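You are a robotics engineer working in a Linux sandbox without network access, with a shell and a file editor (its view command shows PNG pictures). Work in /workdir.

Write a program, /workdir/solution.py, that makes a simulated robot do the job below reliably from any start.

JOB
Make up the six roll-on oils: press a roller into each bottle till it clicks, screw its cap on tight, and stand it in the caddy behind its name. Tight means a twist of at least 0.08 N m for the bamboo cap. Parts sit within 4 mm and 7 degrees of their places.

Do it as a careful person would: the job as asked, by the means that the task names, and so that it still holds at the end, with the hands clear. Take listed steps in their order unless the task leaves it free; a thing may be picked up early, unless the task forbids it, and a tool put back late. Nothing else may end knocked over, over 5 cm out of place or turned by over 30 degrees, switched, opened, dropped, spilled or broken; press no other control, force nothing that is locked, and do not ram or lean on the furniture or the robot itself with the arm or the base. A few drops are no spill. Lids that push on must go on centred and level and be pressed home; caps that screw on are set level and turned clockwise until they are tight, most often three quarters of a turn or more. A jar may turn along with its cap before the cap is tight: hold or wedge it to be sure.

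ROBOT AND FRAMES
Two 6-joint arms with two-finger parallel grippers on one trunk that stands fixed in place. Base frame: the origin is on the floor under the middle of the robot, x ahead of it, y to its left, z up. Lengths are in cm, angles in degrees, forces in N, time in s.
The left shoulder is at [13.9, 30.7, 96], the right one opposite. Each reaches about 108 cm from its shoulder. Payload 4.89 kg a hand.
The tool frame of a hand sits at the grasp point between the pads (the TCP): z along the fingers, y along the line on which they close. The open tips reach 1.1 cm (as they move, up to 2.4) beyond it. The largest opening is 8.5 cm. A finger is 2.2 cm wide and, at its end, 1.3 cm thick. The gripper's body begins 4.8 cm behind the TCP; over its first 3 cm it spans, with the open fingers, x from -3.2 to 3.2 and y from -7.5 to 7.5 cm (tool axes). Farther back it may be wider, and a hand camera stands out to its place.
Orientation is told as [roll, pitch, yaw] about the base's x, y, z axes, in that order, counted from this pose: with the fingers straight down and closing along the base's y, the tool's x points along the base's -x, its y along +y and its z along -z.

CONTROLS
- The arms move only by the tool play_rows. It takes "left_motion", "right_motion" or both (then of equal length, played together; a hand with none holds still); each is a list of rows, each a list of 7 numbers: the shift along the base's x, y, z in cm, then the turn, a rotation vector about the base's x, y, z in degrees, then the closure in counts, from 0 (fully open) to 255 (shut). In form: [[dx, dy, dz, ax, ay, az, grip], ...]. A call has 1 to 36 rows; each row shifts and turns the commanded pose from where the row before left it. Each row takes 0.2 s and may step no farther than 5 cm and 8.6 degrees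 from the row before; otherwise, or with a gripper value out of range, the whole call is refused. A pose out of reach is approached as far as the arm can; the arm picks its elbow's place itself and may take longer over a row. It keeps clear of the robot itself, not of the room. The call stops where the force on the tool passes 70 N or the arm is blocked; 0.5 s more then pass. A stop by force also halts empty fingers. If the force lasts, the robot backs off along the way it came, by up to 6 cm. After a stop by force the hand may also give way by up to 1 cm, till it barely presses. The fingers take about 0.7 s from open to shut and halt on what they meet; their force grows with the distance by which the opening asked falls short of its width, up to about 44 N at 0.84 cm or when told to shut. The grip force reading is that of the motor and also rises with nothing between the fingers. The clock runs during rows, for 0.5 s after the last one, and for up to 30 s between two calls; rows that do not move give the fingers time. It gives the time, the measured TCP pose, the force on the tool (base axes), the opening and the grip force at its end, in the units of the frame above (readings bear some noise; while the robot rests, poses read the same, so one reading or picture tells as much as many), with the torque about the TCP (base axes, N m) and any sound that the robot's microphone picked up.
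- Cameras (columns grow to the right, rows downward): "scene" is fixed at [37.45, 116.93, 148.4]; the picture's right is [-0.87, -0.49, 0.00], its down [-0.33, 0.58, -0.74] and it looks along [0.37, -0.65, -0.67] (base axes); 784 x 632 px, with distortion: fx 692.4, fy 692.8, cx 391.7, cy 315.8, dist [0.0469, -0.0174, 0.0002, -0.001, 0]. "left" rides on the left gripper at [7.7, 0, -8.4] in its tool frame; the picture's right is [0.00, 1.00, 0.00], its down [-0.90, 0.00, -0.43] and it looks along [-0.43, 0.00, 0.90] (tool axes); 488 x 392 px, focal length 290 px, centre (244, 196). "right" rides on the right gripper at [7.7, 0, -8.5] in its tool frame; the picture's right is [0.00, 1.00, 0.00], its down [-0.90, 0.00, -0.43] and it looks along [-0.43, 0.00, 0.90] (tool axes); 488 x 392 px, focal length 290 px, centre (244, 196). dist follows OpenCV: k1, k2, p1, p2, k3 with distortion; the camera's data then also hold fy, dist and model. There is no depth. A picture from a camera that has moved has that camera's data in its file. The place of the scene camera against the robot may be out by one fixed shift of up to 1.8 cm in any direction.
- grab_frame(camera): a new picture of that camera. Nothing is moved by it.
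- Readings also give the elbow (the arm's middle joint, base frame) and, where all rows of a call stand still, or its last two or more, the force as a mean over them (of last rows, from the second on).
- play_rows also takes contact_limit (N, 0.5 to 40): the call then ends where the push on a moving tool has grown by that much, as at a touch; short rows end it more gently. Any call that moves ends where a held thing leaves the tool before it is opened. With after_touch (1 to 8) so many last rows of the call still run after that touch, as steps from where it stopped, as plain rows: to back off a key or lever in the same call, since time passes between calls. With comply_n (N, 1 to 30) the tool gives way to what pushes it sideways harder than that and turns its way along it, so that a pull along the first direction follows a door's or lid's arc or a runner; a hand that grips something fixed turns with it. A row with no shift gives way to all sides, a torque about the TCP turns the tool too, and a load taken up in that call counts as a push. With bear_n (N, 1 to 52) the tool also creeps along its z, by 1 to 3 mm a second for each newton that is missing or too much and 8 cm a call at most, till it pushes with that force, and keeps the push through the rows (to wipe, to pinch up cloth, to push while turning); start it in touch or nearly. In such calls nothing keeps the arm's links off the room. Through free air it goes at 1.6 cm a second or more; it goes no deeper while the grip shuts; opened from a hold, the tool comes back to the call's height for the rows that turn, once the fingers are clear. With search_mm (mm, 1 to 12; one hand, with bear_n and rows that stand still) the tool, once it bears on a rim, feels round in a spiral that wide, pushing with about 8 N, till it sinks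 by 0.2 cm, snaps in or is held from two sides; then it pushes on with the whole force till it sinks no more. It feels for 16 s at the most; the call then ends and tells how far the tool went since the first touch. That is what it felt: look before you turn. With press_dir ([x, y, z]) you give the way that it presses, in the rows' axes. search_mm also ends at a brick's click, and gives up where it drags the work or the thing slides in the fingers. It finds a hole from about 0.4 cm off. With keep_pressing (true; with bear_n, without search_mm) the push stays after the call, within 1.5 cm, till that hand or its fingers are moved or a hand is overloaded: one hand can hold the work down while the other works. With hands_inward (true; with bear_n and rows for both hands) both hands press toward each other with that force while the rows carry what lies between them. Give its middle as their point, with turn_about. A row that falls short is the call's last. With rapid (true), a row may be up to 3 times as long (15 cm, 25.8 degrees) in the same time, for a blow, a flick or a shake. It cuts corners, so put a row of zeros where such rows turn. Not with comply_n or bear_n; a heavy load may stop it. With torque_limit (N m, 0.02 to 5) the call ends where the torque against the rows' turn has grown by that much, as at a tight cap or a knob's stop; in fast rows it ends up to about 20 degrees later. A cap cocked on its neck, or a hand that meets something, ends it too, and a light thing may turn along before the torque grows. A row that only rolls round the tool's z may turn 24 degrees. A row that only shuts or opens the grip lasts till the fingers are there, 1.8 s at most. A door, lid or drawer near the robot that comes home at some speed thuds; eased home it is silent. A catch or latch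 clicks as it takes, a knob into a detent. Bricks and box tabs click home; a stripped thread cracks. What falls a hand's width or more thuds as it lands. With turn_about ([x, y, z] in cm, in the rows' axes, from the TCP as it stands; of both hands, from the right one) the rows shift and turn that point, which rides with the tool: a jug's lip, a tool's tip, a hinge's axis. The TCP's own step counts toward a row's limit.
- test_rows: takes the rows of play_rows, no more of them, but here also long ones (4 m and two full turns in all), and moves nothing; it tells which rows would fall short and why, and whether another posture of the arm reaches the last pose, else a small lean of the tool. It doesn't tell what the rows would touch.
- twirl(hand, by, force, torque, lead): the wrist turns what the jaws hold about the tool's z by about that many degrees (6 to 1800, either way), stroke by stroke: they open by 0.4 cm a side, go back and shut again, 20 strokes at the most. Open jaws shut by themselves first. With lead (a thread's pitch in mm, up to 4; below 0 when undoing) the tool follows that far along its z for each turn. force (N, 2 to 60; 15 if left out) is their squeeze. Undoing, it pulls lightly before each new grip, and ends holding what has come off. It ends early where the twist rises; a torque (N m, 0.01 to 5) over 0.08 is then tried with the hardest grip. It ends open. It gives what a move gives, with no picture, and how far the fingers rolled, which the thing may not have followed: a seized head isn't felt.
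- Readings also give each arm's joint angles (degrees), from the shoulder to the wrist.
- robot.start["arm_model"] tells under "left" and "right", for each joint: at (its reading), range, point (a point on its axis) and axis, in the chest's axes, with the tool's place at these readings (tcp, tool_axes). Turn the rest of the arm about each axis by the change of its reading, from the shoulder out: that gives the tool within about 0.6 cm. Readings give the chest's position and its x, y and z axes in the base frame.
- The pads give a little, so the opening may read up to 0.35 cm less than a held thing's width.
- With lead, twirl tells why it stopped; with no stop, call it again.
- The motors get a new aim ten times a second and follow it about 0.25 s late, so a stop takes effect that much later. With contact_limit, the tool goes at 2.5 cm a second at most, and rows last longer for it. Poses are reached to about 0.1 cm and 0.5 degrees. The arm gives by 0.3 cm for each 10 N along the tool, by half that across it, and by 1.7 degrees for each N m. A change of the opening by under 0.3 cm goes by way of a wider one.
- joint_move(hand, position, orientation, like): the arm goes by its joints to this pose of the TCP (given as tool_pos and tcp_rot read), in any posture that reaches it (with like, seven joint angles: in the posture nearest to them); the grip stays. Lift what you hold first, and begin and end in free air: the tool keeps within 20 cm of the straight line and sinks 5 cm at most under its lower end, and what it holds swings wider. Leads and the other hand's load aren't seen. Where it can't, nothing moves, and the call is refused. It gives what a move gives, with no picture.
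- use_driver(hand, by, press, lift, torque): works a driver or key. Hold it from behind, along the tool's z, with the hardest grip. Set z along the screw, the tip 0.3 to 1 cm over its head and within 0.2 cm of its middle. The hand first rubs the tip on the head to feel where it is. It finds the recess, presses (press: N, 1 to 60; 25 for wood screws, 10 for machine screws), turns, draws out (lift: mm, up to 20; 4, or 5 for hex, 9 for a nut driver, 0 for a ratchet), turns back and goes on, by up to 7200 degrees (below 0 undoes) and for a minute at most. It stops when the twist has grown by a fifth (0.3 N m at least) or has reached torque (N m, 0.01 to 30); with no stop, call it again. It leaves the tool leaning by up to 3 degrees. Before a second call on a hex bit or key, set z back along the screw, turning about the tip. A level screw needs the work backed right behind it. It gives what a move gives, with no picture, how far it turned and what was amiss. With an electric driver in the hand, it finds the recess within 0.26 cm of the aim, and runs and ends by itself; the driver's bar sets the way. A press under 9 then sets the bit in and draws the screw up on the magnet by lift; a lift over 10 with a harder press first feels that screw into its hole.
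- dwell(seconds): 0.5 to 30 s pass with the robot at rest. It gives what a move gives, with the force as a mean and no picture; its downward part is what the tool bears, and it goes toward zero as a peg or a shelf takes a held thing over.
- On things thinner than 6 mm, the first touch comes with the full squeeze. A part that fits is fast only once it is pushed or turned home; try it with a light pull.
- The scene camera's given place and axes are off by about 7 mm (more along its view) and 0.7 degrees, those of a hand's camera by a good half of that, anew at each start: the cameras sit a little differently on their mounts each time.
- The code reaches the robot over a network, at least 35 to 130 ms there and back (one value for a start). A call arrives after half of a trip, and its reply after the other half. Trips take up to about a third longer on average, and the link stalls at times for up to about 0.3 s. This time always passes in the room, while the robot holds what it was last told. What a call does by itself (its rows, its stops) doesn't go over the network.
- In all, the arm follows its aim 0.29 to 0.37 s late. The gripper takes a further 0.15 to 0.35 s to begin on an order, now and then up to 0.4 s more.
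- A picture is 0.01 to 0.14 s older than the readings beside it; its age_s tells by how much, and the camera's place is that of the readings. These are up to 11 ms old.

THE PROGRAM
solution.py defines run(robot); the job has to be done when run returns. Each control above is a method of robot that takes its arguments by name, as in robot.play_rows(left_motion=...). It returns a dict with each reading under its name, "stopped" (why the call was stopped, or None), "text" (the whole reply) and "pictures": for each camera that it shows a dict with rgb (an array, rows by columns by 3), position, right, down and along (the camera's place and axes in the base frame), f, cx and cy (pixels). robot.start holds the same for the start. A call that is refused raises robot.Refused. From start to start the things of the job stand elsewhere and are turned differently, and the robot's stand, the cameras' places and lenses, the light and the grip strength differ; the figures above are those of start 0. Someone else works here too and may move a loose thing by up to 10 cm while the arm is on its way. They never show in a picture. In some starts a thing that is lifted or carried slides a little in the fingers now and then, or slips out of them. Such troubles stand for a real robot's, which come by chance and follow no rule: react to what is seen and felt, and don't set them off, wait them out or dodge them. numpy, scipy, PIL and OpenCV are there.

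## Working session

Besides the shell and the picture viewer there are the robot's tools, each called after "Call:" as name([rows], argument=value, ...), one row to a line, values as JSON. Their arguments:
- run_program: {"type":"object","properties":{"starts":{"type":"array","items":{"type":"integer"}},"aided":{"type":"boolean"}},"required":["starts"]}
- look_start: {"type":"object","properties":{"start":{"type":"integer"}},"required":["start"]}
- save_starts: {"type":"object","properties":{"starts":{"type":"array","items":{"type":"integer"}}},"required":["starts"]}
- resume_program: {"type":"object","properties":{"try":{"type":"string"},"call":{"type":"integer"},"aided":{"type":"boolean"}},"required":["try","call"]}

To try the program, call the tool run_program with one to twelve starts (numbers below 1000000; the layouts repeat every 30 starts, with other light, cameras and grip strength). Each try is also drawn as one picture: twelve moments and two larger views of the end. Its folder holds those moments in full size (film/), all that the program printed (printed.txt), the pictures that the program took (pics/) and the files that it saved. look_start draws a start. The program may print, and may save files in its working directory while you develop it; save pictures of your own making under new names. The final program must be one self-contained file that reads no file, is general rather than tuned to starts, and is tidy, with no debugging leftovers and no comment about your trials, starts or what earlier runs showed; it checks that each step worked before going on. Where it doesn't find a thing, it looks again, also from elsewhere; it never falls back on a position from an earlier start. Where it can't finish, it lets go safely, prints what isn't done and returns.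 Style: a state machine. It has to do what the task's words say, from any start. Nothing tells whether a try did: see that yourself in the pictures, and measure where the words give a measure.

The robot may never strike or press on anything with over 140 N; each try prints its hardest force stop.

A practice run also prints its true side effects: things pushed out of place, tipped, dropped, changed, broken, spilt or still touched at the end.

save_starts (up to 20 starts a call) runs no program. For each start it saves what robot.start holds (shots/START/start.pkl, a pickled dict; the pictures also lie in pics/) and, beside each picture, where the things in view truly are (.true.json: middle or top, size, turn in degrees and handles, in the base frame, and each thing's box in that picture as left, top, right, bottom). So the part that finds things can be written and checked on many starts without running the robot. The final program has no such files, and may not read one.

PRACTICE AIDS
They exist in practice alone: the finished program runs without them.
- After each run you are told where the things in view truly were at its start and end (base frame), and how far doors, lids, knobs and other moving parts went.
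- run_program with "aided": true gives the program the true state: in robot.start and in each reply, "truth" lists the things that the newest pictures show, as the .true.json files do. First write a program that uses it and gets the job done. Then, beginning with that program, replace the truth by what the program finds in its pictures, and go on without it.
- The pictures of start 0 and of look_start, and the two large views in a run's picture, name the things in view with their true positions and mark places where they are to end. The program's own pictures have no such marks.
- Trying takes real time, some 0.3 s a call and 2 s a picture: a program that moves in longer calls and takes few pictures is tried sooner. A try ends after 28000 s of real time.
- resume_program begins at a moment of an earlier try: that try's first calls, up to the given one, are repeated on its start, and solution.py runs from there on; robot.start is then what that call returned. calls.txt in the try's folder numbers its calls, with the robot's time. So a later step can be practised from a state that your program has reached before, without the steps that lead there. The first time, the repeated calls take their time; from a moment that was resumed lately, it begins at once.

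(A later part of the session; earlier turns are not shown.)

```bash
cd /workdir && cat src/a_base.py src/b_vision.py
```

```text
"""Make up six roll-on oils.

The left hand looks, fetches and screws. The right hand lies level at the table's edge and serves as a
vise for the bottle in work. Lengths are in cm, angles in degrees, forces in N, all in the base frame.
"""
from dataclasses import dataclass, replace
from enum import Enum, IntEnum
from itertools import combinations, product, takewhile

import cv2
import numpy as np
from scipy import ndimage
from scipy.optimize import least_squares
from scipy.spatial import KDTree
from scipy.spatial.transform import Rotation
from scipy.stats import siegelslopes

X, Y, Z = np.eye(3)
DOWN = np.diag([-1.0, 1.0, -1.0])

# The oils in the order of their names along the caddy.
OILS = ("red", "orange", "yellow", "green", "blue", "purple")

# The outline of each part as convex pieces of (height, radius) rings. An "oil" is a bottle with a cap on.
SHAPES = {
    "roller": ([(0.05, 0.55), (0.8, 0.55)], [(0.8, 0.75), (1.7, 0.75), (2.0, 0.32)]),
    "cap": ([(0, 1.3), (3.1, 1.3)],),
    "bottle": ([(0, 1.3), (5.55, 1.3), (6.35, 0.75)], [(6.35, 0.75), (7.25, 0.75)]),
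    "oil": ([(0, 1.3), (6.3, 1.3)], [(6.3, 1.3), (9.4, 1.3)]),
}
LENGTH = {"roller": 2.25, "cap": 3.1, "bottle": 7.4, "oil": 9.4}
RADIUS = {"roller": 0.75, "cap": 1.3, "bottle": 1.3, "oil": 1.3}

# Heights above a bottle's foot: of a roller that has clicked in, and of a cap that sits loose on the neck.
ROLLER_SEAT, CAP_SEAT = 6.6, 6.9

CADDY_SIZE = (35.0, 8.0, 3.2)
CADDY_PITCH = 5.6
HOLE_ROW, HOLE_DEPTH = 1.2, 2.2
NAME_ROW, NAME_SIZE = -2.2, (4.8, 2.0)
BOARD_HEIGHT, BOARD_HOLE_FLOOR = 1.8, 1.0

# Where the camera is aimed to look for things: x from, x to, y from, y to, and the height to begin with.
WORK_AREA = (56.0, 108.0, 2.0, 122.0)
USUAL_TABLE_HEIGHT = 75.0


class Mishap(Exception):
    """A step didn't go as it should."""


# ---------------------------------------------------------------------------------------- geometry

def turn(axis, degrees):
    return cv2.Rodrigues(axis * np.radians(degrees))[0]


def heading(degrees):
    return np.array([np.cos(np.radians(degrees)), np.sin(np.radians(degrees)), 0.0])


def bearing(vector):
    return np.degrees(np.arctan2(vector[1], vector[0]))


def unit(vector):
    return vector / np.linalg.norm(vector)


def wrap(degrees):
    return (degrees + 180) % 360 - 180


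def apart(a, b):
    """Distance as seen from above."""
    return np.linalg.norm((np.asarray(a) - b)[..., :2], axis=-1)


def lattice(*axes):
    return np.stack(np.meshgrid(*axes, indexing="ij"), -1).reshape(-1, len(axes))


def climb(score, start, steps, levels):
    """Pattern search for the highest score; the steps are halved at each level."""
    best, steps = np.array(start, float), np.array(steps, float)
    top = score(best)
    for _ in range(levels):
        for _ in range(8):
            before = top
            for step in np.diag(steps)[steps > 0]:
                for trial in (best + step, best - step):
                    value = score(trial)
                    if value > top:
                        best, top = trial, value
                        break
            if top == before:
                break
        steps /= 2
    return best, top


def box_points(box, spacing=np.inf):
    """Points through a box that is given by its low and high corners; without a spacing, its corners."""
    return lattice(*[np.linspace(low, high, int((high - low) / spacing) + 2) for low, high in zip(*box)])


@dataclass(eq=False)
class Pose:
    """The place and axes of a tool."""
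    position: np.ndarray
    axes: np.ndarray

    @property
    def angles(self):
        return Rotation.from_matrix(self.axes @ DOWN).as_euler("xyz", degrees=True)

    def shifted(self, shift):
        return Pose(self.position + shift, self.axes)

    def change_to(self, other):
        """The shift and the turn that lead to another pose."""
        twist = Rotation.from_matrix(other.axes @ self.axes.T).as_rotvec(degrees=True)
        return np.r_[other.position - self.position, twist]

    def to_base(self, points):
        return self.position + points @ self.axes.T

    def to_tool(self, points):
        return (points - self.position) @ self.axes


@dataclass(eq=False)
class Part:
    """A round part; its axis points from its foot to its top."""
    kind: str
    middle: np.ndarray
    axis: np.ndarray
    colour: str = ""
    floor: float = -np.inf  # the height of the surface that it stands on or in

    @property
    def tilt(self):
        return np.degrees(np.arccos(np.clip(self.axis[2], -1, 1)))

    @property
    def upright(self):
        return self.tilt < 1

    def at(self, height):
        return self.middle + np.multiply.outer(height - LENGTH[self.kind] / 2, self.axis)

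    def rings(self, profile, count=20):
        across = unit(np.cross(self.axis, Z if abs(self.axis[2]) < 0.9 else X))
        angles = np.linspace(0, 2 * np.pi, count, endpoint=False)
        circle = np.outer(np.cos(angles), across) + np.outer(np.sin(angles), np.cross(self.axis, across))
        heights, radii = np.array(profile, float).T
        return (self.at(heights)[:, None] + radii[:, None, None] * circle).reshape(-1, 3)

    def pieces(self):
        return [np.maximum(self.rings(profile), [-np.inf, -np.inf, self.floor]) for profile in SHAPES[self.kind]]

    def surface(self):
        heights, radii = np.concatenate(SHAPES[self.kind]).T
        levels = np.linspace(0, heights[-1], int(heights[-1] / 0.7) + 2)
        return self.rings(np.c_[levels, np.interp(levels, heights, radii)], 12)

    def carried_by(self, pose):
        """A part that is given in the tool frame, as it is in the base frame with the tool at this pose."""
        return replace(self, middle=pose.to_base(self.middle), axis=pose.axes @ self.axis)

    def distance(self, point):
        """From a point to the part's axis."""
        height = (point - self.at(0)) @ self.axis
        return np.linalg.norm(point - self.at(np.clip(height, 0, LENGTH[self.kind])))

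    def overlaps(self, other):
        return self.distance(other.middle) < RADIUS[self.kind] or other.distance(self.middle) < RADIUS[other.kind]


def standing(kind, foot, colour=""):
    return Part(kind, foot + Z * LENGTH[kind] / 2, Z, colour, foot[2])


@dataclass
class Block:
    """A box on the table, given by the middle of its top."""
    top: np.ndarray
    yaw: float
    size: tuple

    def place(self, along, across):
        u, v = heading(self.yaw), heading(self.yaw + 90)
        return self.top + np.multiply.outer(along, u) + np.multiply.outer(across, v)

    def distance(self, points):
        """How far points lie outside the box as seen from above; below zero within it."""
        return (np.abs((points - self.top) @ turn(Z, self.yaw)) - np.array(self.size) / 2)[..., :2].max(-1)

    def covers(self, points, margin=0.0):
        return self.distance(points) < margin

    def surface(self):
        spans = [np.linspace(-side / 2, side / 2, int(side / 0.7) + 2) for side in self.size[:2]]
        top = self.place(*lattice(*spans).T)
        rim = top[~self.covers(top, -0.1)]
        return np.vstack([top] + [rim - Z * drop for drop in np.arange(0.7, self.size[2], 0.7)])


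def slot(colour):
    """How far from the caddy's middle the name and the hole of an oil are."""
    return (OILS.index(colour) - 2.5) * CADDY_PITCH


# ----------------------------------------------------------------------------------------- gripper

def tip_reach(opening):
    """How far the fingertips stand beyond the TCP; they swing on links."""
    return np.sqrt(5.75 ** 2 - (opening / 2 - 0.57) ** 2) - 3.3


def finger_boxes(opening):
    """Boxes (low corner, high corner) in the tool frame that hold the fingers; the two pads come first."""
    tip, half = tip_reach(opening), opening / 2
    finger = [((-1.15, half, tip - 3.2), (1.15, half + 1.6, tip)),
              ((-1.5, half - 0.2, tip - 5.1), (1.5, min(half + 3.3, 7.5), tip - 3.2)),
              ((-2.0, 0.0, -7.8), (2.0, min(half + 5.3, 7.5), tip - 5.1))]
    return [np.sort(np.array(box) * [1, side, 1], 0) for box in finger for side in (1, -1)]


def hand_boxes(opening):
    """The fingers, the palm, the barrel behind it, the camera and the plug across from that."""
    return np.array(finger_boxes(opening) + [
        ((-3.3, -4.5, -7.8), (3.3, 4.5, -4.8)), ((-4.4, -4.4, -24.0), (4.4, 4.4, -7.8)),
        ((3.0, -2.6, -13.0), (11.0, 2.6, -6.8)), ((-7.5, -2.5, -14.0), (-4.0, 2.5, -9.0))])


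# ------------------------------------------------------------------------------------------ vision

# Mean and spread of red over green, green over blue and lightness: log ratios, counted from the table's.
COLOURS = {
    "table": ((0.0, 0.0, -0.1), (0.04, 0.04, 0.3)),
    "white": ((0.115, 0.115, -0.1), (0.05, 0.05, 0.45)),
    "wood": ((0.3, 0.56, -0.4), (0.07, 0.13, 0.6)),
    "walnut": ((0.48, 0.38, -0.9), (0.08, 0.08, 0.35)),
    "glass": ((0.23, 0.07, -1.5), (0.3, 0.18, 0.55)),
    "red": ((1.2, 0.18, -0.6), (0.25, 0.15, 0.5)),
    "orange": ((0.7, 1.0, -0.4), (0.14, 0.35, 0.6)),
    "yellow": ((0.3, 1.45, -0.4), (0.1, 0.33, 0.6)),
    "green": ((-0.5, 0.72, -0.6), (0.2, 0.2, 0.6)),
    "blue": ((-0.35, -0.55, -0.6), (0.16, 0.18, 0.6)),
    "purple": ((0.52, -0.62, -0.4), (0.18, 0.18, 0.6)),
}

# How well an outline must fit to be believed, and how well an upright one must for no other pose to be tried.
FAIR_FIT = {"roller": 0.45, "cap": 0.4, "bottle": 0.26, "oil": 0.28, "caddy": 0.4}
SURE_FIT = {"roller": 0.76, "cap": 0.68, "bottle": 0.52, "oil": 0.55}


def camera_pose(picture, mount):
    """Place and axes of the hand camera, set right by the error of its mount."""
    u, _, v = np.linalg.svd(np.array([picture["right"], picture["down"], picture["along"]]).T)
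    axes = u @ v
    return picture["position"] + axes @ mount[:3], axes @ Rotation.from_rotvec(mount[3:], degrees=True).as_matrix()


def camera_rays(picture, pixels):
    flat = (pixels + 0.5 - [picture["cx"], picture["cy"]]) / picture["f"]
    return np.concatenate([flat, np.ones_like(flat[..., :1])], -1)


def calibrate(pictures):
    """The mount error that makes matched features agree, and the places of these features."""
    sift, features = cv2.SIFT_create(contrastThreshold=0.02), []
    for picture in pictures:
        grey = cv2.cvtColor(picture["rgb"], cv2.COLOR_RGB2GRAY)
        clear = np.full(grey.shape, 255, np.uint8)
        clear[235:, :160] = clear[235:, 328:] = clear[370:] = 0
        keys, descriptors = sift.detectAndCompute(grey, clear)
        if len(keys) > 1:
            features.append((picture, camera_rays(picture, np.array([key.pt for key in keys]) - 0.25), descriptors))
    pairs = [(i, j, features[i][1][best.queryIdx], features[j][1][best.trainIdx])
             for i, j in combinations(range(len(features)), 2)
             for best, second in cv2.BFMatcher().knnMatch(features[i][2], features[j][2], k=2)
             if best.distance < 0.75 * second.distance]
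    if len(pairs) < 20:
        raise Mishap("the pictures show too little")
    first, second, ray_a, ray_b = map(np.array, zip(*pairs))

    def triangulate(mount):
        eyes, axes = map(np.array, zip(*[camera_pose(feature[0], mount) for feature in features]))
        a, b = np.einsum("nij,nj->ni", axes[first], ray_a), np.einsum("nij,nj->ni", axes[second], ray_b)
        base = eyes[second] - eyes[first]
        line_a = np.einsum("nij,ni->nj", axes[first], np.cross(base, b))
        line_b = np.einsum("nij,ni->nj", axes[second], np.cross(base, a))
        miss = (line_a * ray_a).sum(1) / np.sqrt((line_a ** 2 + line_b ** 2)[:, :2].sum(1)) * pictures[0]["f"]
        normal = np.cross(a, b)
        depth = (np.cross(base, b) * normal).sum(1) / ((normal ** 2).sum(1) + 1e-12)
        return miss, depth, eyes[first] + depth[:, None] * a

    mount = np.zeros(6)
    miss, depth, _ = triangulate(mount)
    sound = (np.abs(miss) < 12) & (depth > 8) & (depth < 150)
    for scale in (3.0, 1.0, 0.4):
        mount = least_squares(lambda m: np.r_[triangulate(m)[0][sound], m / 2], mount,
                              loss="cauchy", f_scale=scale).x
    miss, _, points = triangulate(mount)
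    return mount, points[sound & (np.abs(miss) < 1)]


def in_work_area(points):
    x, y = points[..., 0], points[..., 1]
    return (x > WORK_AREA[0]) & (x < WORK_AREA[1]) & (y > WORK_AREA[2]) & (y < WORK_AREA[3])


class View:
    """A picture of the hand camera as one map for each colour; NaN where the given shapes hide the scene."""

    def __init__(self, picture, shapes, mount, table):
        self.eye, self.axes = camera_pose(picture, mount)
        self.focal, self.centre = picture["f"], np.array([picture["cx"], picture["cy"]]) - 0.5
        height, width = picture["rgb"].shape[:2]
        hidden = np.zeros((height, width), np.uint8)
        for shape in shapes:
            cv2.fillConvexPoly(hidden, cv2.convexHull(self.project(shape).astype(np.int32)), 1)
        hidden = cv2.dilate(hidden, np.ones((7, 7))) > 0
        rays = camera_rays(picture, np.stack(np.meshgrid(np.arange(width), np.arange(height)), -1)) @ self.axes.T
        ground = self.eye + rays * (table - self.eye[2]) / np.minimum(rays[..., 2:], -1e-3)
        tint = self.tint(picture["rgb"], in_work_area(ground) & ~hidden)
        cost = np.array([(((tint - mean) / spread) ** 2 + 2 * np.log(spread)).sum(-1)
                         for mean, spread in np.float32(list(COLOURS.values()))])
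        cost[0, picture["rgb"].min(-1) > 245] = np.inf  # glare is never the table
        share = np.exp((cost.min(0) - cost) / 2)
        share /= share.sum(0)
        maps = dict(zip(COLOURS, share))
        wood = cv2.dilate(maps["wood"], cv2.getStructuringElement(cv2.MORPH_CROSS, (3, 3)))
        maps["cap"] = np.maximum(wood, ndimage.binary_erosion(ndimage.binary_fill_holes(wood > 0.5)))
        maps["roller"] = maps["white"]
        maps["oil"] = 1 - maps["table"]
        maps["bottle"] = maps["oil"] - maps["wood"] / 2
        maps["dark"] = sum(maps[name] for name in OILS + ("glass", "walnut"))
        self.maps = {name: np.where(hidden, np.nan, values) for name, values in maps.items()}

    @staticmethod
    def tint(rgb, area):
        """The colour of each pixel against that of the table nearby, which is the bluest large surface."""
        red, green, blue = np.log(cv2.GaussianBlur(rgb.astype(np.float32), (0, 0), 0.7) + 6).transpose(2, 0, 1)
        values = np.dstack([red - green, green - blue, (red + green + blue) / 3])
        sample = values[area if area.any() else ~area]
        sample = sample[sample[:, 2] > np.median(sample[:, 2]) - 0.5]
        warmth = sample[:, 0] + sample[:, 1]
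        table = np.median(sample[np.abs(warmth - np.percentile(warmth, 25)) < 0.1], 0)
        for limit, reach in ((0.1, 5), (0.06, 2)):
            tint = values - table
            bare = area & (np.abs(tint[..., :2]).max(-1) < limit) & (tint[..., 2] > -0.5)
            sums = np.dstack([values, np.ones_like(red)]) * bare[..., None]
< truncated lines 356-404 >
... * share, 0.3) for share in (0.35, 0.5, 0.65)], 6)
    return average(np.array([view.sample("table", core) for view in views]), least=12) > 0.4


def shows_cap(oil, views):
    return vote(views, "cap", oil.rings([(LENGTH["oil"] - 1.2, 0.4)], 6), 1).mean() > 0.5


def outline_score(part, views, blur):
    pieces = part.pieces()
    outlines = [(pieces, part.kind)] + [(pieces[1:], "cap")] * (part.kind == "oil")
    return np.mean([view.outline(*outline, blur) for view in views for outline in outlines])


def fit_part(part, views, steps, levels, blur=0.25):
    """Shift and turn a part (steps in x, y, z, bearing and tilt) till its outline fits the views best."""
    def posed(pose):
        return replace(part, middle=pose[:3], axis=turn(Z, pose[3]) @ turn(Y, pose[4]) @ Z)

    start = [*part.middle, bearing(part.axis), part.tilt]
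    pose, fit = climb(lambda pose: outline_score(posed(pose), views, blur), start, steps, levels)
    return posed(pose), fit


def best_fit(fits):
    return max(fits, key=lambda fit: fit[1])


def label_colour(part, views):
    """The colour of a bottle's label, or "" where none shows."""
    heights = np.linspace(2.2, 4.8, 4)
    points = part.rings([(height, RADIUS[part.kind]) for height in heights])
    normals = (points - np.repeat(part.at(heights), len(points) // len(heights), 0)) / RADIUS[part.kind]
    facing = np.array([np.maximum(normals @ unit(view.eye - part.middle), 0) ** 2 for view in views])
    shares = {colour: np.array([view.sample(colour, points) for view in views]) for colour in OILS}
    colour = max(OILS, key=lambda name: np.nansum(shares[name] * facing))
    return colour if np.nansum(shares[colour] * facing) > 0.15 * facing[np.isfinite(shares[colour])].sum() else ""


def wooden_end_up(part, views):
    """A cap looks the same either way round but for its end faces, of which the top alone is wooden."""
    evidence = 0.0
    for view, (height, sign) in product(views, ((0, -1), (LENGTH[part.kind], 1))):
        facing = sign * part.axis @ unit(view.eye - part.at(height))
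        if facing > 0.2:
            evidence += sign * facing * average(view.sample("wood", part.rings([(height, 0.4)], 8)) - 0.5)
    return part if evidence >= 0 else replace(part, axis=-part.axis)


def fit_caddy(caddy, views, free_height):
    """Lay the six name plates onto their colours. Gives the caddy and how well they fit."""
    half_long, half_wide = np.array(NAME_SIZE) / 2
    ends, sides = lattice((-1, 1), np.linspace(-0.6, 0.6, 4)), lattice(np.linspace(-1.9, 1.9, 5), (-1, 1))
    offsets = np.linspace(-0.88, 0.88, 18)
    along, across = np.array([np.vstack([ends * [half_long + offset, 1], sides * [1, half_wide + offset]])
                              for offset in offsets]).T

    def posed(pose):
        return replace(caddy, top=pose[:3], yaw=pose[3])

    def borders(pose):
        plates = {colour: posed(pose).place(slot(colour) + along, NAME_ROW + across) for colour in OILS}
        return np.array([view.sample(colour, points) for view in views for colour, points in plates.items()])

    pose, fit = np.r_[caddy.top, caddy.yaw], 0.0
    for blur in (1.5, 0.35):
        weights = -np.sign(offsets) * np.exp(-(offsets / blur) ** 2) * np.minimum(np.abs(offsets), 0.3)
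        weights /= weights[weights > 0].sum()
        seen = np.isfinite(borders(pose).sum(-1))
        pose, fit = climb(lambda p: average(borders(p)[seen] @ weights, least=30), pose,
                          np.array([0.3, 0.3, 0.15 * free_height, 1.2]) * blur, 4)
    return posed(pose), fit


class Scene:
    """What is known of the table and the things on it."""
    CELL = 0.25

    def __init__(self):
        spans = np.arange(*WORK_AREA[:2], self.CELL), np.arange(*WORK_AREA[2:], self.CELL)
        self.grid = lattice(*spans, [0.0]).reshape(len(spans[0]), len(spans[1]), 3)
        self.table, self.edge = USUAL_TABLE_HEIGHT, WORK_AREA[0]
        self.inland = np.zeros(self.grid.shape[:2])  # how far each cell is from the table's edge
        self.card = np.zeros((0, 3))
        self.caddy = self.board = None
        self.gauged = False  # whether the table's height is known by touch
        self.parts = []  # the loose ones
        self.work = None  # the bottle in the vise, at the size that it has with its cap
        self.stowed = []  # the colours of the oils in the caddy

    def find_table(self, features):
        """The level that holds most features is the caddy's top, with its lettering."""
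        heights = features[in_work_area(features), 2]
        level = max(heights, key=lambda height: (np.abs(heights - height) < 0.3).sum())
        self.table = np.median(heights[np.abs(heights - level) < 0.5]) - CADDY_SIZE[2]

    def find_card(self, features):
        """The face of the instruction card is the plane that holds most of the high features."""
        high = features[(features[:, 2] > self.table + 4) & (features[:, 1] > WORK_AREA[2])]
        if len(high) < 20:
            return
        terms = np.c_[high[:, 1:], np.ones(len(high))]
        triples = np.random.default_rng(0).integers(len(high), size=(200, 3))
        planes = [np.linalg.lstsq(terms[triple], high[triple, 0], rcond=None)[0] for triple in triples]
        on = max((np.abs(terms @ plane - high[:, 0]) < 0.6 for plane in planes), key=np.sum)
        plane = np.linalg.lstsq(terms[on], high[on, 0], rcond=None)[0]
        left, right = np.percentile(high[on, 1], [1, 99])
        face = lattice(np.arange(left - 5, right + 5), np.arange(self.table, self.table + 34))
        self.card = np.c_[face @ plane[:2] + plane[2], face]

    def shift_up(self, rise):
        self.table, self.card = self.table + rise, self.card + Z * rise
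        for block in filter(None, (self.caddy, self.board)):
            block.top = block.top + Z * rise
        self.parts = [replace(part, middle=part.middle + Z * rise, floor=part.floor + rise) for part in self.parts]

    def plane(self, height):
        return self.grid + np.multiply.outer(self.table + height, Z)

    def cell(self, point):
        index = np.round((point[:2] - self.grid[0, 0, :2]) / self.CELL).astype(int)
        return tuple(np.clip(index, 0, np.array(self.grid.shape[:2]) - 1))

    def largest_patch(self, votes, smooth):
        """The cells of the largest connected patch of high votes."""
        labels, count = ndimage.label(ndimage.gaussian_filter(votes, smooth / self.CELL) > 0.5)
        return labels == 1 + np.argmax(np.bincount(labels.ravel())[1:]) if count else labels > 0

    def find_board(self, views):
        votes = vote(views, "wood", self.plane(BOARD_HEIGHT), 1)
        points = self.grid[self.largest_patch(ndimage.grey_opening(votes, 15), 0.3)][:, :2]
        if len(points) * self.CELL ** 2 < 40:
            return None
        middle, sides, yaw = cv2.minAreaRect(points.astype(np.float32))
        return Block(np.array([*middle, self.table + BOARD_HEIGHT]), yaw, (*sides, BOARD_HEIGHT))

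    def guess_caddy(self, views):
        """The place and yaw at which the six name plates lie best on their colours."""
        points = self.plane(CADDY_SIZE[2])[::2, ::2]
        votes = {colour: ndimage.gaussian_filter(vote(views, colour, points, 1), 2.5) for colour in OILS}

        def match(yaw):
            caddy = Block(np.zeros(3), yaw, CADDY_SIZE)
            shifts = {colour: -caddy.place(slot(colour), NAME_ROW)[:2] / (2 * self.CELL) for colour in OILS}
            return sum(ndimage.shift(votes[colour], shifts[colour], order=1) for colour in OILS)

        yaw = max(range(0, 360, 2), key=lambda yaw: match(yaw).max())
        return Block(points.reshape(-1, 3)[match(yaw).argmax()], yaw, CADDY_SIZE)

    def find_edges(self, views):
        """Lay straight lines along the table's near and right edges."""
        bare = self.largest_patch(vote(views, "table", self.plane(0), 1), 0.3)
        rows, columns = np.indices(bare.shape)
        near = np.polyval(siegelslopes(bare.argmax(0)), columns)
        right = np.polyval(siegelslopes(bare.argmax(1)), rows)
        top = (rows >= near) & (columns >= right)
        self.inland = ndimage.distance_transform_edt(np.pad(top, 1))[1:-1, 1:-1] * self.CELL
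        self.edge = self.grid[top][:, 0].min()

    def find_fixtures(self, views):
        """Find the caddy, the board and the table's edges. Tells whether the caddy was found."""
        caddy, fit = fit_caddy(self.guess_caddy(views), views, not self.gauged)
        if fit < FAIR_FIT["caddy"]:
            return False
        self.caddy, self.table = caddy, caddy.top[2] - CADDY_SIZE[2]
        self.board = self.find_board(views)
        self.find_edges(views)
        return True

    def in_hole(self, colour):
        """An oil as it is to stand in the caddy."""
        oil = standing("oil", self.caddy.place(slot(colour), HOLE_ROW) - Z * HOLE_DEPTH, colour)
        return replace(oil, floor=self.caddy.top[2])

    def things(self):
        return self.parts + [self.in_hole(colour) for colour in self.stowed] + [self.work] * bool(self.work)

    def obstacles(self, parts):
        """Points on the fixtures and on these parts."""
        return np.vstack([self.card] + [thing.surface() for thing in (self.caddy, self.board, *parts) if thing])

    def ground(self, point):
        """The height of what a part that shows at this point would rest on."""
        if self.caddy.covers(point) or point[2] > self.caddy.top[2]:
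            return self.caddy.top[2]
        return self.board.top[2] if self.board and self.board.covers(point) else self.table

    def peaks(self, views, name, height, area):
        """The places at a height above the table where the views agree on a colour, the best first."""
        points, votes = self.plane(height), np.zeros(area.shape)
        votes[area] = vote(views, name, points[area]) - vote(views, "table", points[area])
        votes = ndimage.gaussian_filter(np.maximum(votes, 0), (0.3 if name == "roller" else 0.6) / self.CELL)
        tops = (votes == ndimage.maximum_filter(votes, 7)) & (votes > 0.25)
        return points[tops][np.argsort(-votes[tops])]

    def candidates(self, views, area, any_capped):
        """Kinds of part, and the places at which they may be. An oil that is on the caddy shows by its cap."""
        from_caddy = self.caddy.distance(self.grid)
        from_board = self.board.distance(self.grid) if self.board else np.inf
        bottles = ("bottle", "oil") if any_capped else ("bottle",)
        yield bottles, self.peaks(views, "dark", 2.0, area & (from_caddy > 0.3))
        for height in (LENGTH["oil"] - 1.5, RADIUS["oil"]) if any_capped else ():
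            yield ("oil",), self.peaks(views, "cap", CADDY_SIZE[2] + height, area & (from_caddy < 3))
        yield ("cap",), self.peaks(views, "cap", 1.5, area & (from_caddy > 0.3) & (from_board > 0.3))
        height = np.where(from_caddy < 0, CADDY_SIZE[2] + 0.6, np.where(from_board < 0, BOARD_HEIGHT + 0.6, 1.0))
        yield ("roller",), self.peaks(views, "roller", height, area)

    def fit_standing(self, kind, point, views):
        ground = self.ground(point)
        feet = [ground]
        if kind == "roller" and self.board and self.board.covers(point):
            feet.append(self.table + BOARD_HOLE_FLOOR)
        guesses = [replace(standing(kind, np.r_[point[:2], foot]), floor=ground) for foot in feet]
        rough, _ = best_fit(fit_part(part, views, (0.4, 0.4, 0, 0, 0), 2, 0.4) for part in guesses)
        return fit_part(rough, views, (0.1, 0.1, 0, 0, 0), 3)

    def fit_fallen(self, kind, point, views):
        """A part may lie on its side or lean on something; a roller may also rest on its ball and its rim."""
        ground = self.ground(point)
        rests = [(90, RADIUS[kind])] + [(135, 0.9)] * (kind == "roller")
        shifts = np.linspace(-0.25, 0.25, 5) * LENGTH[kind]
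        guesses = [Part(kind, np.r_[point[:2], ground + height] + heading(yaw) * shift,
                        turn(Z, yaw) @ turn(Y, tilt) @ Z, floor=ground)
                   for (tilt, height), yaw, shift in product(rests, range(0, 360, 15), shifts)]
        guesses.sort(key=lambda part: -outline_score(part, views[:2], 0.4))
        guesses = guesses[:4] + [replace(part, axis=part.axis * [-1, -1, 1]) for part in guesses[:2]]
        rough, _ = best_fit(fit_part(part, views, (0.3, 0.3, 0, 8, 0), 2) for part in guesses)
        lying, lying_fit = fit_part(rough, views, (0.1, 0.1, 0, 4, 0), 3)
        leaning, leaning_fit = fit_part(lying, views, (0.2, 0.2, 0.2, 4, 6), 3)
        return best_fit([(lying, lying_fit - 0.03), (leaning, leaning_fit - 0.13)])

    def best_views(self, part, views):
        """Up to four near views of a part; those with a known thing in the way are taken only to make up two."""
        views = sorted((view for view in views if view.sees(part)), key=lambda view: apart(view.eye, part.middle))
        offsets = self.obstacles(self.things()) - part.middle
        free = []
        for view in views:
            sight = unit(view.eye - part.middle)
            ahead = offsets[offsets @ sight > 1.5]
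            if np.linalg.norm(np.cross(ahead, sight), axis=1).min(initial=9) > RADIUS[part.kind]:
                free.append(view)
        return free[:4] if len(free) > 1 else (free + [view for view in views if view not in free])[:2]

    def identify(self, kinds, point, views):
        """The part of one of these kinds that the views show near a point, if they show one."""
        views = self.best_views(standing(kinds[0], np.r_[point[:2], self.ground(point)]), views)
        if len(views) < 2:
            return None
        part, fit = best_fit(self.fit_standing(kind, point, views) for kind in kinds)
        if part.kind == "roller" and fit < FAIR_FIT["roller"] - 0.1:
            return None
        if fit < SURE_FIT[part.kind]:
            part, fit = best_fit([(part, fit)] + [self.fit_fallen(kind, point, views) for kind in kinds])
        in_caddy = self.caddy.covers(part.middle, RADIUS[part.kind] - 0.5) and part.middle[2] < self.caddy.top[2]
        if fit < FAIR_FIT[part.kind] or in_caddy or is_absent(part, views):
            return None
        if part.kind == "cap":
            return wooden_end_up(part, views)
        if part.kind == "roller":
            return part
        part.colour = label_colour(part, views)
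        return part if part.colour else None

    def detect(self, views, area, any_capped):
        """Add the loose parts that the views show in an area to the known ones."""
        for kinds, points in self.candidates(views, area & (self.inland > 1.2), any_capped):
            for point in points:
                things = self.things()
                if any(thing.distance(point) < RADIUS[thing.kind] + 0.4 for thing in things):
                    continue
                part = self.identify(kinds, point, views)
                if part and not any(thing.overlaps(part) or thing.colour == part.colour != "" for thing in things):
                    self.parts.append(part)
```

```bash
cd /workdir && sed -n 115,175p src/b_vision.py; cat src/c_plan.py
```

```text
        table = np.median(sample[np.abs(warmth - np.percentile(warmth, 25)) < 0.1], 0)
        for limit, reach in ((0.1, 5), (0.06, 2)):
            tint = values - table
            bare = area & (np.abs(tint[..., :2]).max(-1) < limit) & (tint[..., 2] > -0.5)
            sums = np.dstack([values, np.ones_like(red)]) * bare[..., None]
            sums = cv2.resize(sums, None, fx=0.125, fy=0.125, interpolation=cv2.INTER_AREA)
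            sums = cv2.resize(cv2.GaussianBlur(sums, (0, 0), reach), red.shape[::-1])
            table = (sums[..., :3] + 0.01 * table) / (sums[..., 3:] + 0.01)
        return values - table

    def project(self, points):
        local = (points - self.eye) @ self.axes
        return local[..., :2] / np.maximum(local[..., 2:], 0.1) * self.focal + self.centre

    def sample(self, name, points):
        pixels = np.moveaxis(self.project(points)[..., ::-1], -1, 0)
        return ndimage.map_coordinates(self.maps[name], pixels, order=1, cval=np.nan)

    def sees(self, part):
        return np.isfinite(self.sample("table", part.surface())).mean() > 0.9

    def outline(self, pieces, name, blur):
        """How well the outline of these pieces follows the edge of a colour, from -1 to 1."""
        shapes = [self.project(piece) for piece in pieces]
        sigma = blur * self.focal / np.linalg.norm(pieces[0][0] - self.eye)
        every = np.vstack(shapes)
        low = np.maximum(every.min(0) - 2.5 * sigma, 0).astype(int)
        high = np.maximum(every.max(0) + 2.5 * sigma + 2, 0).astype(int)
        patch = self.maps[name][low[1]:high[1], low[0]:high[0]]
        if not patch.size:
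            return 0.0
        mask = np.zeros((2 * patch.shape[0], 2 * patch.shape[1]), np.uint8)
        for shape in shapes:
            corners = np.round((shape - low + 0.25) * 32).astype(np.int32)
            cv2.fillConvexPoly(mask, cv2.convexHull(corners), 255, cv2.LINE_8, 4)
        mask = cv2.resize(mask, patch.shape[::-1], interpolation=cv2.INTER_AREA).astype(np.float32)
        weight = mask - cv2.GaussianBlur(mask, (0, 0), sigma)
        return np.nansum(weight * (patch - 0.5)) / (np.abs(weight).sum() / 2 + 1)


def average(values, axis=None, least=1):
    """The mean of the values that aren't NaN; zero where there are too few."""
    count = np.isfinite(values).sum(axis)
    return np.nansum(values, axis) / np.maximum(count, 1) * (count >= least)


def vote(views, name, points, least=2):
    """The share of the views that show a colour at each point."""
    return average(np.array([view.sample(name, points) for view in views]), 0, least)


def is_absent(part, views):
    """Whether the views show the bare table where the part should hide it."""
    core = part.rings([(LENGTH[part.kind] * share, 0.3) for share in (0.35, 0.5, 0.65)], 6)
    return average(np.array([view.sample("table", core) for view in views]), least=12) > 0.4


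def shows_cap(oil, views):
    return vote(views, "cap", oil.rings([(LENGTH["oil"] - 1.2, 0.4)], 6), 1).mean() > 0.5


# ---------------------------------------------------------------------------------------- planning

ARM_BASE = np.array([6.0, 42.0, 96.0])
WRIST_LENGTH, WRIST_LINK, WRIST_OFFSET, WRIST_RADIUS = 24.2, 10.0, 13.3, 7.0
EASY_STRETCH, MAX_STRETCH, MAX_ROLL = 79.5, 81.0, 150.0
CAMERA_PLACE, CAMERA_AXIS = np.array([7.7, 0.0, -8.4]), np.array([-0.43, 0.0, 0.9])
WIDE_OPEN = 8.5

# For each part: the height at which the pads take it, and how far beyond that their tips go.
HOLD = {"roller": (1.3, 0.22), "cap": (2.2, 0.9), "bottle": (4.0, 0.6), "oil": (5.2, 0.6)}
# How much wider than a part the fingers open around it.
WIDE_PLAY, CLOSE_PLAY = 1.3, 0.8
YAWS = range(-180, 180, 15)
# The leans at which the hand can work at the table's level; above zero its camera is on the low side.
LEANS = range(-55, 36, 5)
TRAVEL_HEIGHT, TRAVEL_MARGIN, EDGE_MARGIN = 8.6, 2.2, 12.0
# How far a bottle may have slid in the fingers and still be set down.
MAX_SLIDE = 2.1


def attitude(yaw, lean):
    """The axes of a hand whose fingers close level and point down, or by the lean toward the yaw."""
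    return turn(Z, yaw) @ turn(Y, -lean) @ DOWN


def upright_lean(axis):
    """The lean at which an axis that is given in the tool frame points up."""
    return np.degrees(np.arctan2(-axis[0], -axis[2]))


def arm_bearing(wrist):
    """Where the left arm points when its wrist is at this place. At this yaw the hand isn't rolled."""
    return bearing(wrist - ARM_BASE) + np.degrees(np.arcsin(WRIST_OFFSET / apart(wrist, ARM_BASE)))


def arm_posture(pose):
    """The left arm's stretch, the roll of its hand and the places of its three wrist joints."""
    back, _, forward = pose.axes.T
    wrist = pose.position - WRIST_LENGTH * forward
    side = heading(arm_bearing(wrist) + 90)
    link = unit(np.cross(forward, side))
    joints = wrist + np.array([0 * link, -WRIST_LINK * link, WRIST_OFFSET * side - WRIST_LINK * link])
    roll = np.degrees(np.arctan2(-back @ np.cross(link, forward), -back @ link))
    return np.linalg.norm(joints[2] - ARM_BASE), roll, joints


def within_reach(pose):
    """A pose, drawn toward the left arm as far as its reach needs."""
    excess = max(0.0, arm_posture(pose)[0] - MAX_STRETCH)
    return pose.shifted(1.1 * excess * unit((ARM_BASE - pose.position) * [1, 1, 0]))


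def unwound_angles(pose):
    """Roll, pitch and yaw, with the yaw counted so that the way between two of them passes no joint limit."""
    roll, pitch, yaw = pose.angles
    straight = arm_bearing(pose.position - WRIST_LENGTH * pose.axes[:, 2])
    return np.array([roll, pitch, straight + wrap(yaw - straight)])


def lowest(pose, boxes):
    """The height of the lowest corner of boxes in the tool frame."""
    return pose.position[2] + (boxes * pose.axes[2]).min(1).sum(1).min()


def cap_on(bottle):
    return standing("cap", bottle.at(CAP_SEAT))


def grasp_pose(part, yaw, lean):
    axes, width = attitude(yaw, lean), 2 * RADIUS[part.kind]
    height, depth = HOLD[part.kind]
    pose = Pose(part.at(height) + (depth - tip_reach(width)) * axes[:, 2], axes)
    return pose.shifted(Z * max(0.0, part.floor + 0.15 - lowest(pose, hand_boxes(width)[:2])))


def resting_pose(load, spot, yaw, tilt):
    """The pose in which a held part stands (tilt 0) or lies on a spot."""
    axes = attitude(yaw, wrap(upright_lean(load.axis) + tilt))
    middle = spot + Z * (RADIUS[load.kind] if tilt else LENGTH[load.kind] / 2)
    return Pose(middle - axes @ load.middle, axes)


def resting_tilts(axis):
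    """The tilts at which a part can be set down, upright first, when its axis lies so in the tool frame."""
    return [tilt for tilt in (0, 90, -90, 135, -135) if LEANS[0] - 2 < wrap(upright_lean(axis) + tilt) < LEANS[-1] + 2]


def best_of(options):
    """Of pairs of a merit and a choice, the choice with the highest merit; None if all are impossible."""
    merit, choice = max(options, key=lambda option: option[0], default=(-np.inf, None))
    return choice if merit > -np.inf else None


@dataclass
class Grasp:
    pose: Pose
    opening: float
    lean: float


class Room:
    """The space above a level, with points on all that rises into it."""

    def __init__(self, level, points):
        self.level, self.points = level, points[points[:, 2] > level + 0.05]
        self.tree = KDTree(self.points)

    def gap(self, pose, boxes, enough=3.0):
        """The distance from boxes in the tool frame to the nearest obstacle, if it is less than enough."""
        local = pose.to_tool(self.points)
        local = local[((local > boxes[:, 0].min(0) - enough) & (local < boxes[:, 1].max(0) + enough)).all(1)]
        outside = np.maximum(np.maximum(boxes[:, None, 0] - local, local - boxes[:, None, 1]), 0)
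        return np.sqrt((outside ** 2).sum(-1).min(initial=enough ** 2))

    def clearance(self, pose, boxes):
        """How far the left hand and wrist keep from everything; the pads alone may come down to the level."""
        joints = arm_posture(pose)[2]
        wrist = min(self.tree.query(joints)[0].min(), joints[:, 2].min() - self.level) - WRIST_RADIUS
        return min(self.gap(pose, boxes), wrist, lowest(pose, boxes[2:]) - self.level)

    def merit(self, pose, opening):
        """How good a pose is to work in: within reach, clear of things, upright and little rolled."""
        stretch, roll, _ = arm_posture(pose)
        stretch = max(stretch, arm_posture(pose.shifted(Z * TRAVEL_HEIGHT))[0], EASY_STRETCH)
        if stretch > MAX_STRETCH or abs(roll) > MAX_ROLL:
            return -np.inf
        clearance = self.clearance(pose, hand_boxes(opening))
        lean = np.degrees(np.arccos(min(1.0, -pose.axes[2, 2])))
        strain = lean / 25 + abs(roll) / 500 + (stretch - EASY_STRETCH) / 3
        return min(clearance, 1.5) - strain if clearance > 0.2 else -np.inf

    def grasps(self, part, yaws, leans):
        for yaw, lean in product(yaws, leans):
            pose = grasp_pose(part, yaw, lean)
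            tilts = resting_tilts(part.axis @ pose.axes)
            for play, penalty in ((WIDE_PLAY, 0.0), (CLOSE_PLAY, 0.7)):
                grasp = Grasp(pose, 2 * RADIUS[part.kind] + play, lean)
                yield self.merit(pose, grasp.opening) - penalty - abs(tilts[0]) / 10, grasp

    def grasp(self, part):
        """The best way to take a part, such that a fallen one can be set down upright or nearer to it."""
        if not part.upright:
            return best_of(self.grasps(part, (bearing(part.axis), bearing(-part.axis)), LEANS))
        plumb = best_of(self.grasps(part, YAWS, (0,)))
        if plumb and arm_posture(plumb.pose.shifted(Z * TRAVEL_HEIGHT))[0] < MAX_STRETCH - 0.5:
            return plumb
        return best_of(self.grasps(part, YAWS, range(-30, 36, 5)))

    def placing(self, load, spots, yaws, tilt):
        """The best pose to set a held part on one of these spots; a lying one so that it can be stood up next."""
        opening = 2 * RADIUS[load.kind] + CLOSE_PLAY

        def option(rank, yaw):
            pose = resting_pose(load, spots[rank], yaw, tilt)
            merit = self.merit(pose, opening) - rank / 60
            if tilt and merit > -np.inf:
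                laid = replace(load.carried_by(pose), floor=self.level)
                merit += max(self.merit(grasp_pose(laid, bearing(-laid.axis), LEANS[-1]), opening), -10)
            return merit, pose

        return best_of(option(rank, yaw) for rank, yaw in product(range(len(spots)), yaws))

    def nudging(self, part):
        """A pose with the shut fingertips on top of a part, and a stroke that rolls it into the open and in reach."""
        def gain(way):
            space = KDTree(self.points[:, :2]).query((part.surface() + 2 * way)[:, :2])[0].min()
            return min(space, 3.5) - 5 * (space < 0.5) - max(apart(part.middle + 2 * way, ARM_BASE), 84) / 2

        way, top = max(map(heading, YAWS), key=gain), np.r_[part.middle[:2], part.surface()[:, 2].max()]

        def option(lead, yaw, lean):
            axes = attitude(yaw, lean)
            pose = Pose(top + lead * way - tip_reach(0) * axes[:, 2], axes)
            return self.merit(pose, 0) - lead, (pose, 2 * (1 - lead) * way)

        return best_of(option(*choice) for choice in product((-0.6, 0.0, 0.5), YAWS, (0, 15, 30)))

    def slides(self, start, boxes):
        """This pose and those that the hand can get to from it in a level line away from the robot."""
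        def is_free(pose):
            return self.gap(pose, boxes) > 0.6 and arm_posture(pose)[0] < EASY_STRETCH

        yield start
        for way in range(-60, 61, 15):
            yield from takewhile(is_free, (start.shifted(heading(way) * length) for length in range(1, 12)))

    def above(self, pose, boxes, height=TRAVEL_HEIGHT):
        """The lowest pose, this one or above it, in which the boxes are that high and clear of everything."""
        pose = within_reach(pose.shifted(Z * max(0.0, self.level + height - lowest(pose, boxes))))
        for _ in range(25):
            if self.clearance(pose, boxes) > TRAVEL_MARGIN:
                break
            pose = within_reach(pose.shifted(Z))
        return pose

    def route(self, start, goal, boxes, least_x):
        """Poses that lead up from the start and over all obstacles to a place above the goal.

        Between its ends the route keeps beyond least_x, so that a load isn't carried along the table's edge.
        """
        length = apart(start.position, goal.position)
        first, last = unwound_angles(start), unwound_angles(goal)
        poses = []
        for share in np.linspace(0, 1, int(max(length / 3.2, np.linalg.norm(last - first) / 8)) + 2):
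            position = start.position + share * (goal.position - start.position)
            position[0] = max(position[0], min(least_x, start.position[0] + 1.5 * share * length,
                                               goal.position[0] + 1.5 * (1 - share) * length))
            axes = Rotation.from_euler("xyz", first + share * (last - first), degrees=True).as_matrix() @ DOWN
            height = min(TRAVEL_HEIGHT, apart(position, start.position))
            poses.append(self.above(Pose(position, axes), boxes, height))
        heights = np.array([pose.position[2] for pose in poses])
        arch = ndimage.maximum_filter1d(heights, 3)
        arch = np.minimum(np.maximum.accumulate(arch), np.maximum.accumulate(arch[::-1])[::-1])
        return [within_reach(pose.shifted(Z * rise)) for pose, rise in zip(poses, arch - heights)] + poses[-1:]

    def viewpoint(self, target, yaw, distance, boxes):
        """A pose that aims the hand camera at a target, leaning outward as far as the arm's reach needs."""
        for lean in range(0, 46, 5):
            axes = turn(heading(bearing(target - ARM_BASE) + 90), -lean) @ attitude(yaw, 0)
            pose = self.above(Pose(target - axes @ (CAMERA_PLACE + distance * CAMERA_AXIS), axes), boxes)
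            if arm_posture(pose)[0] < EASY_STRETCH:
                break
        return pose
```

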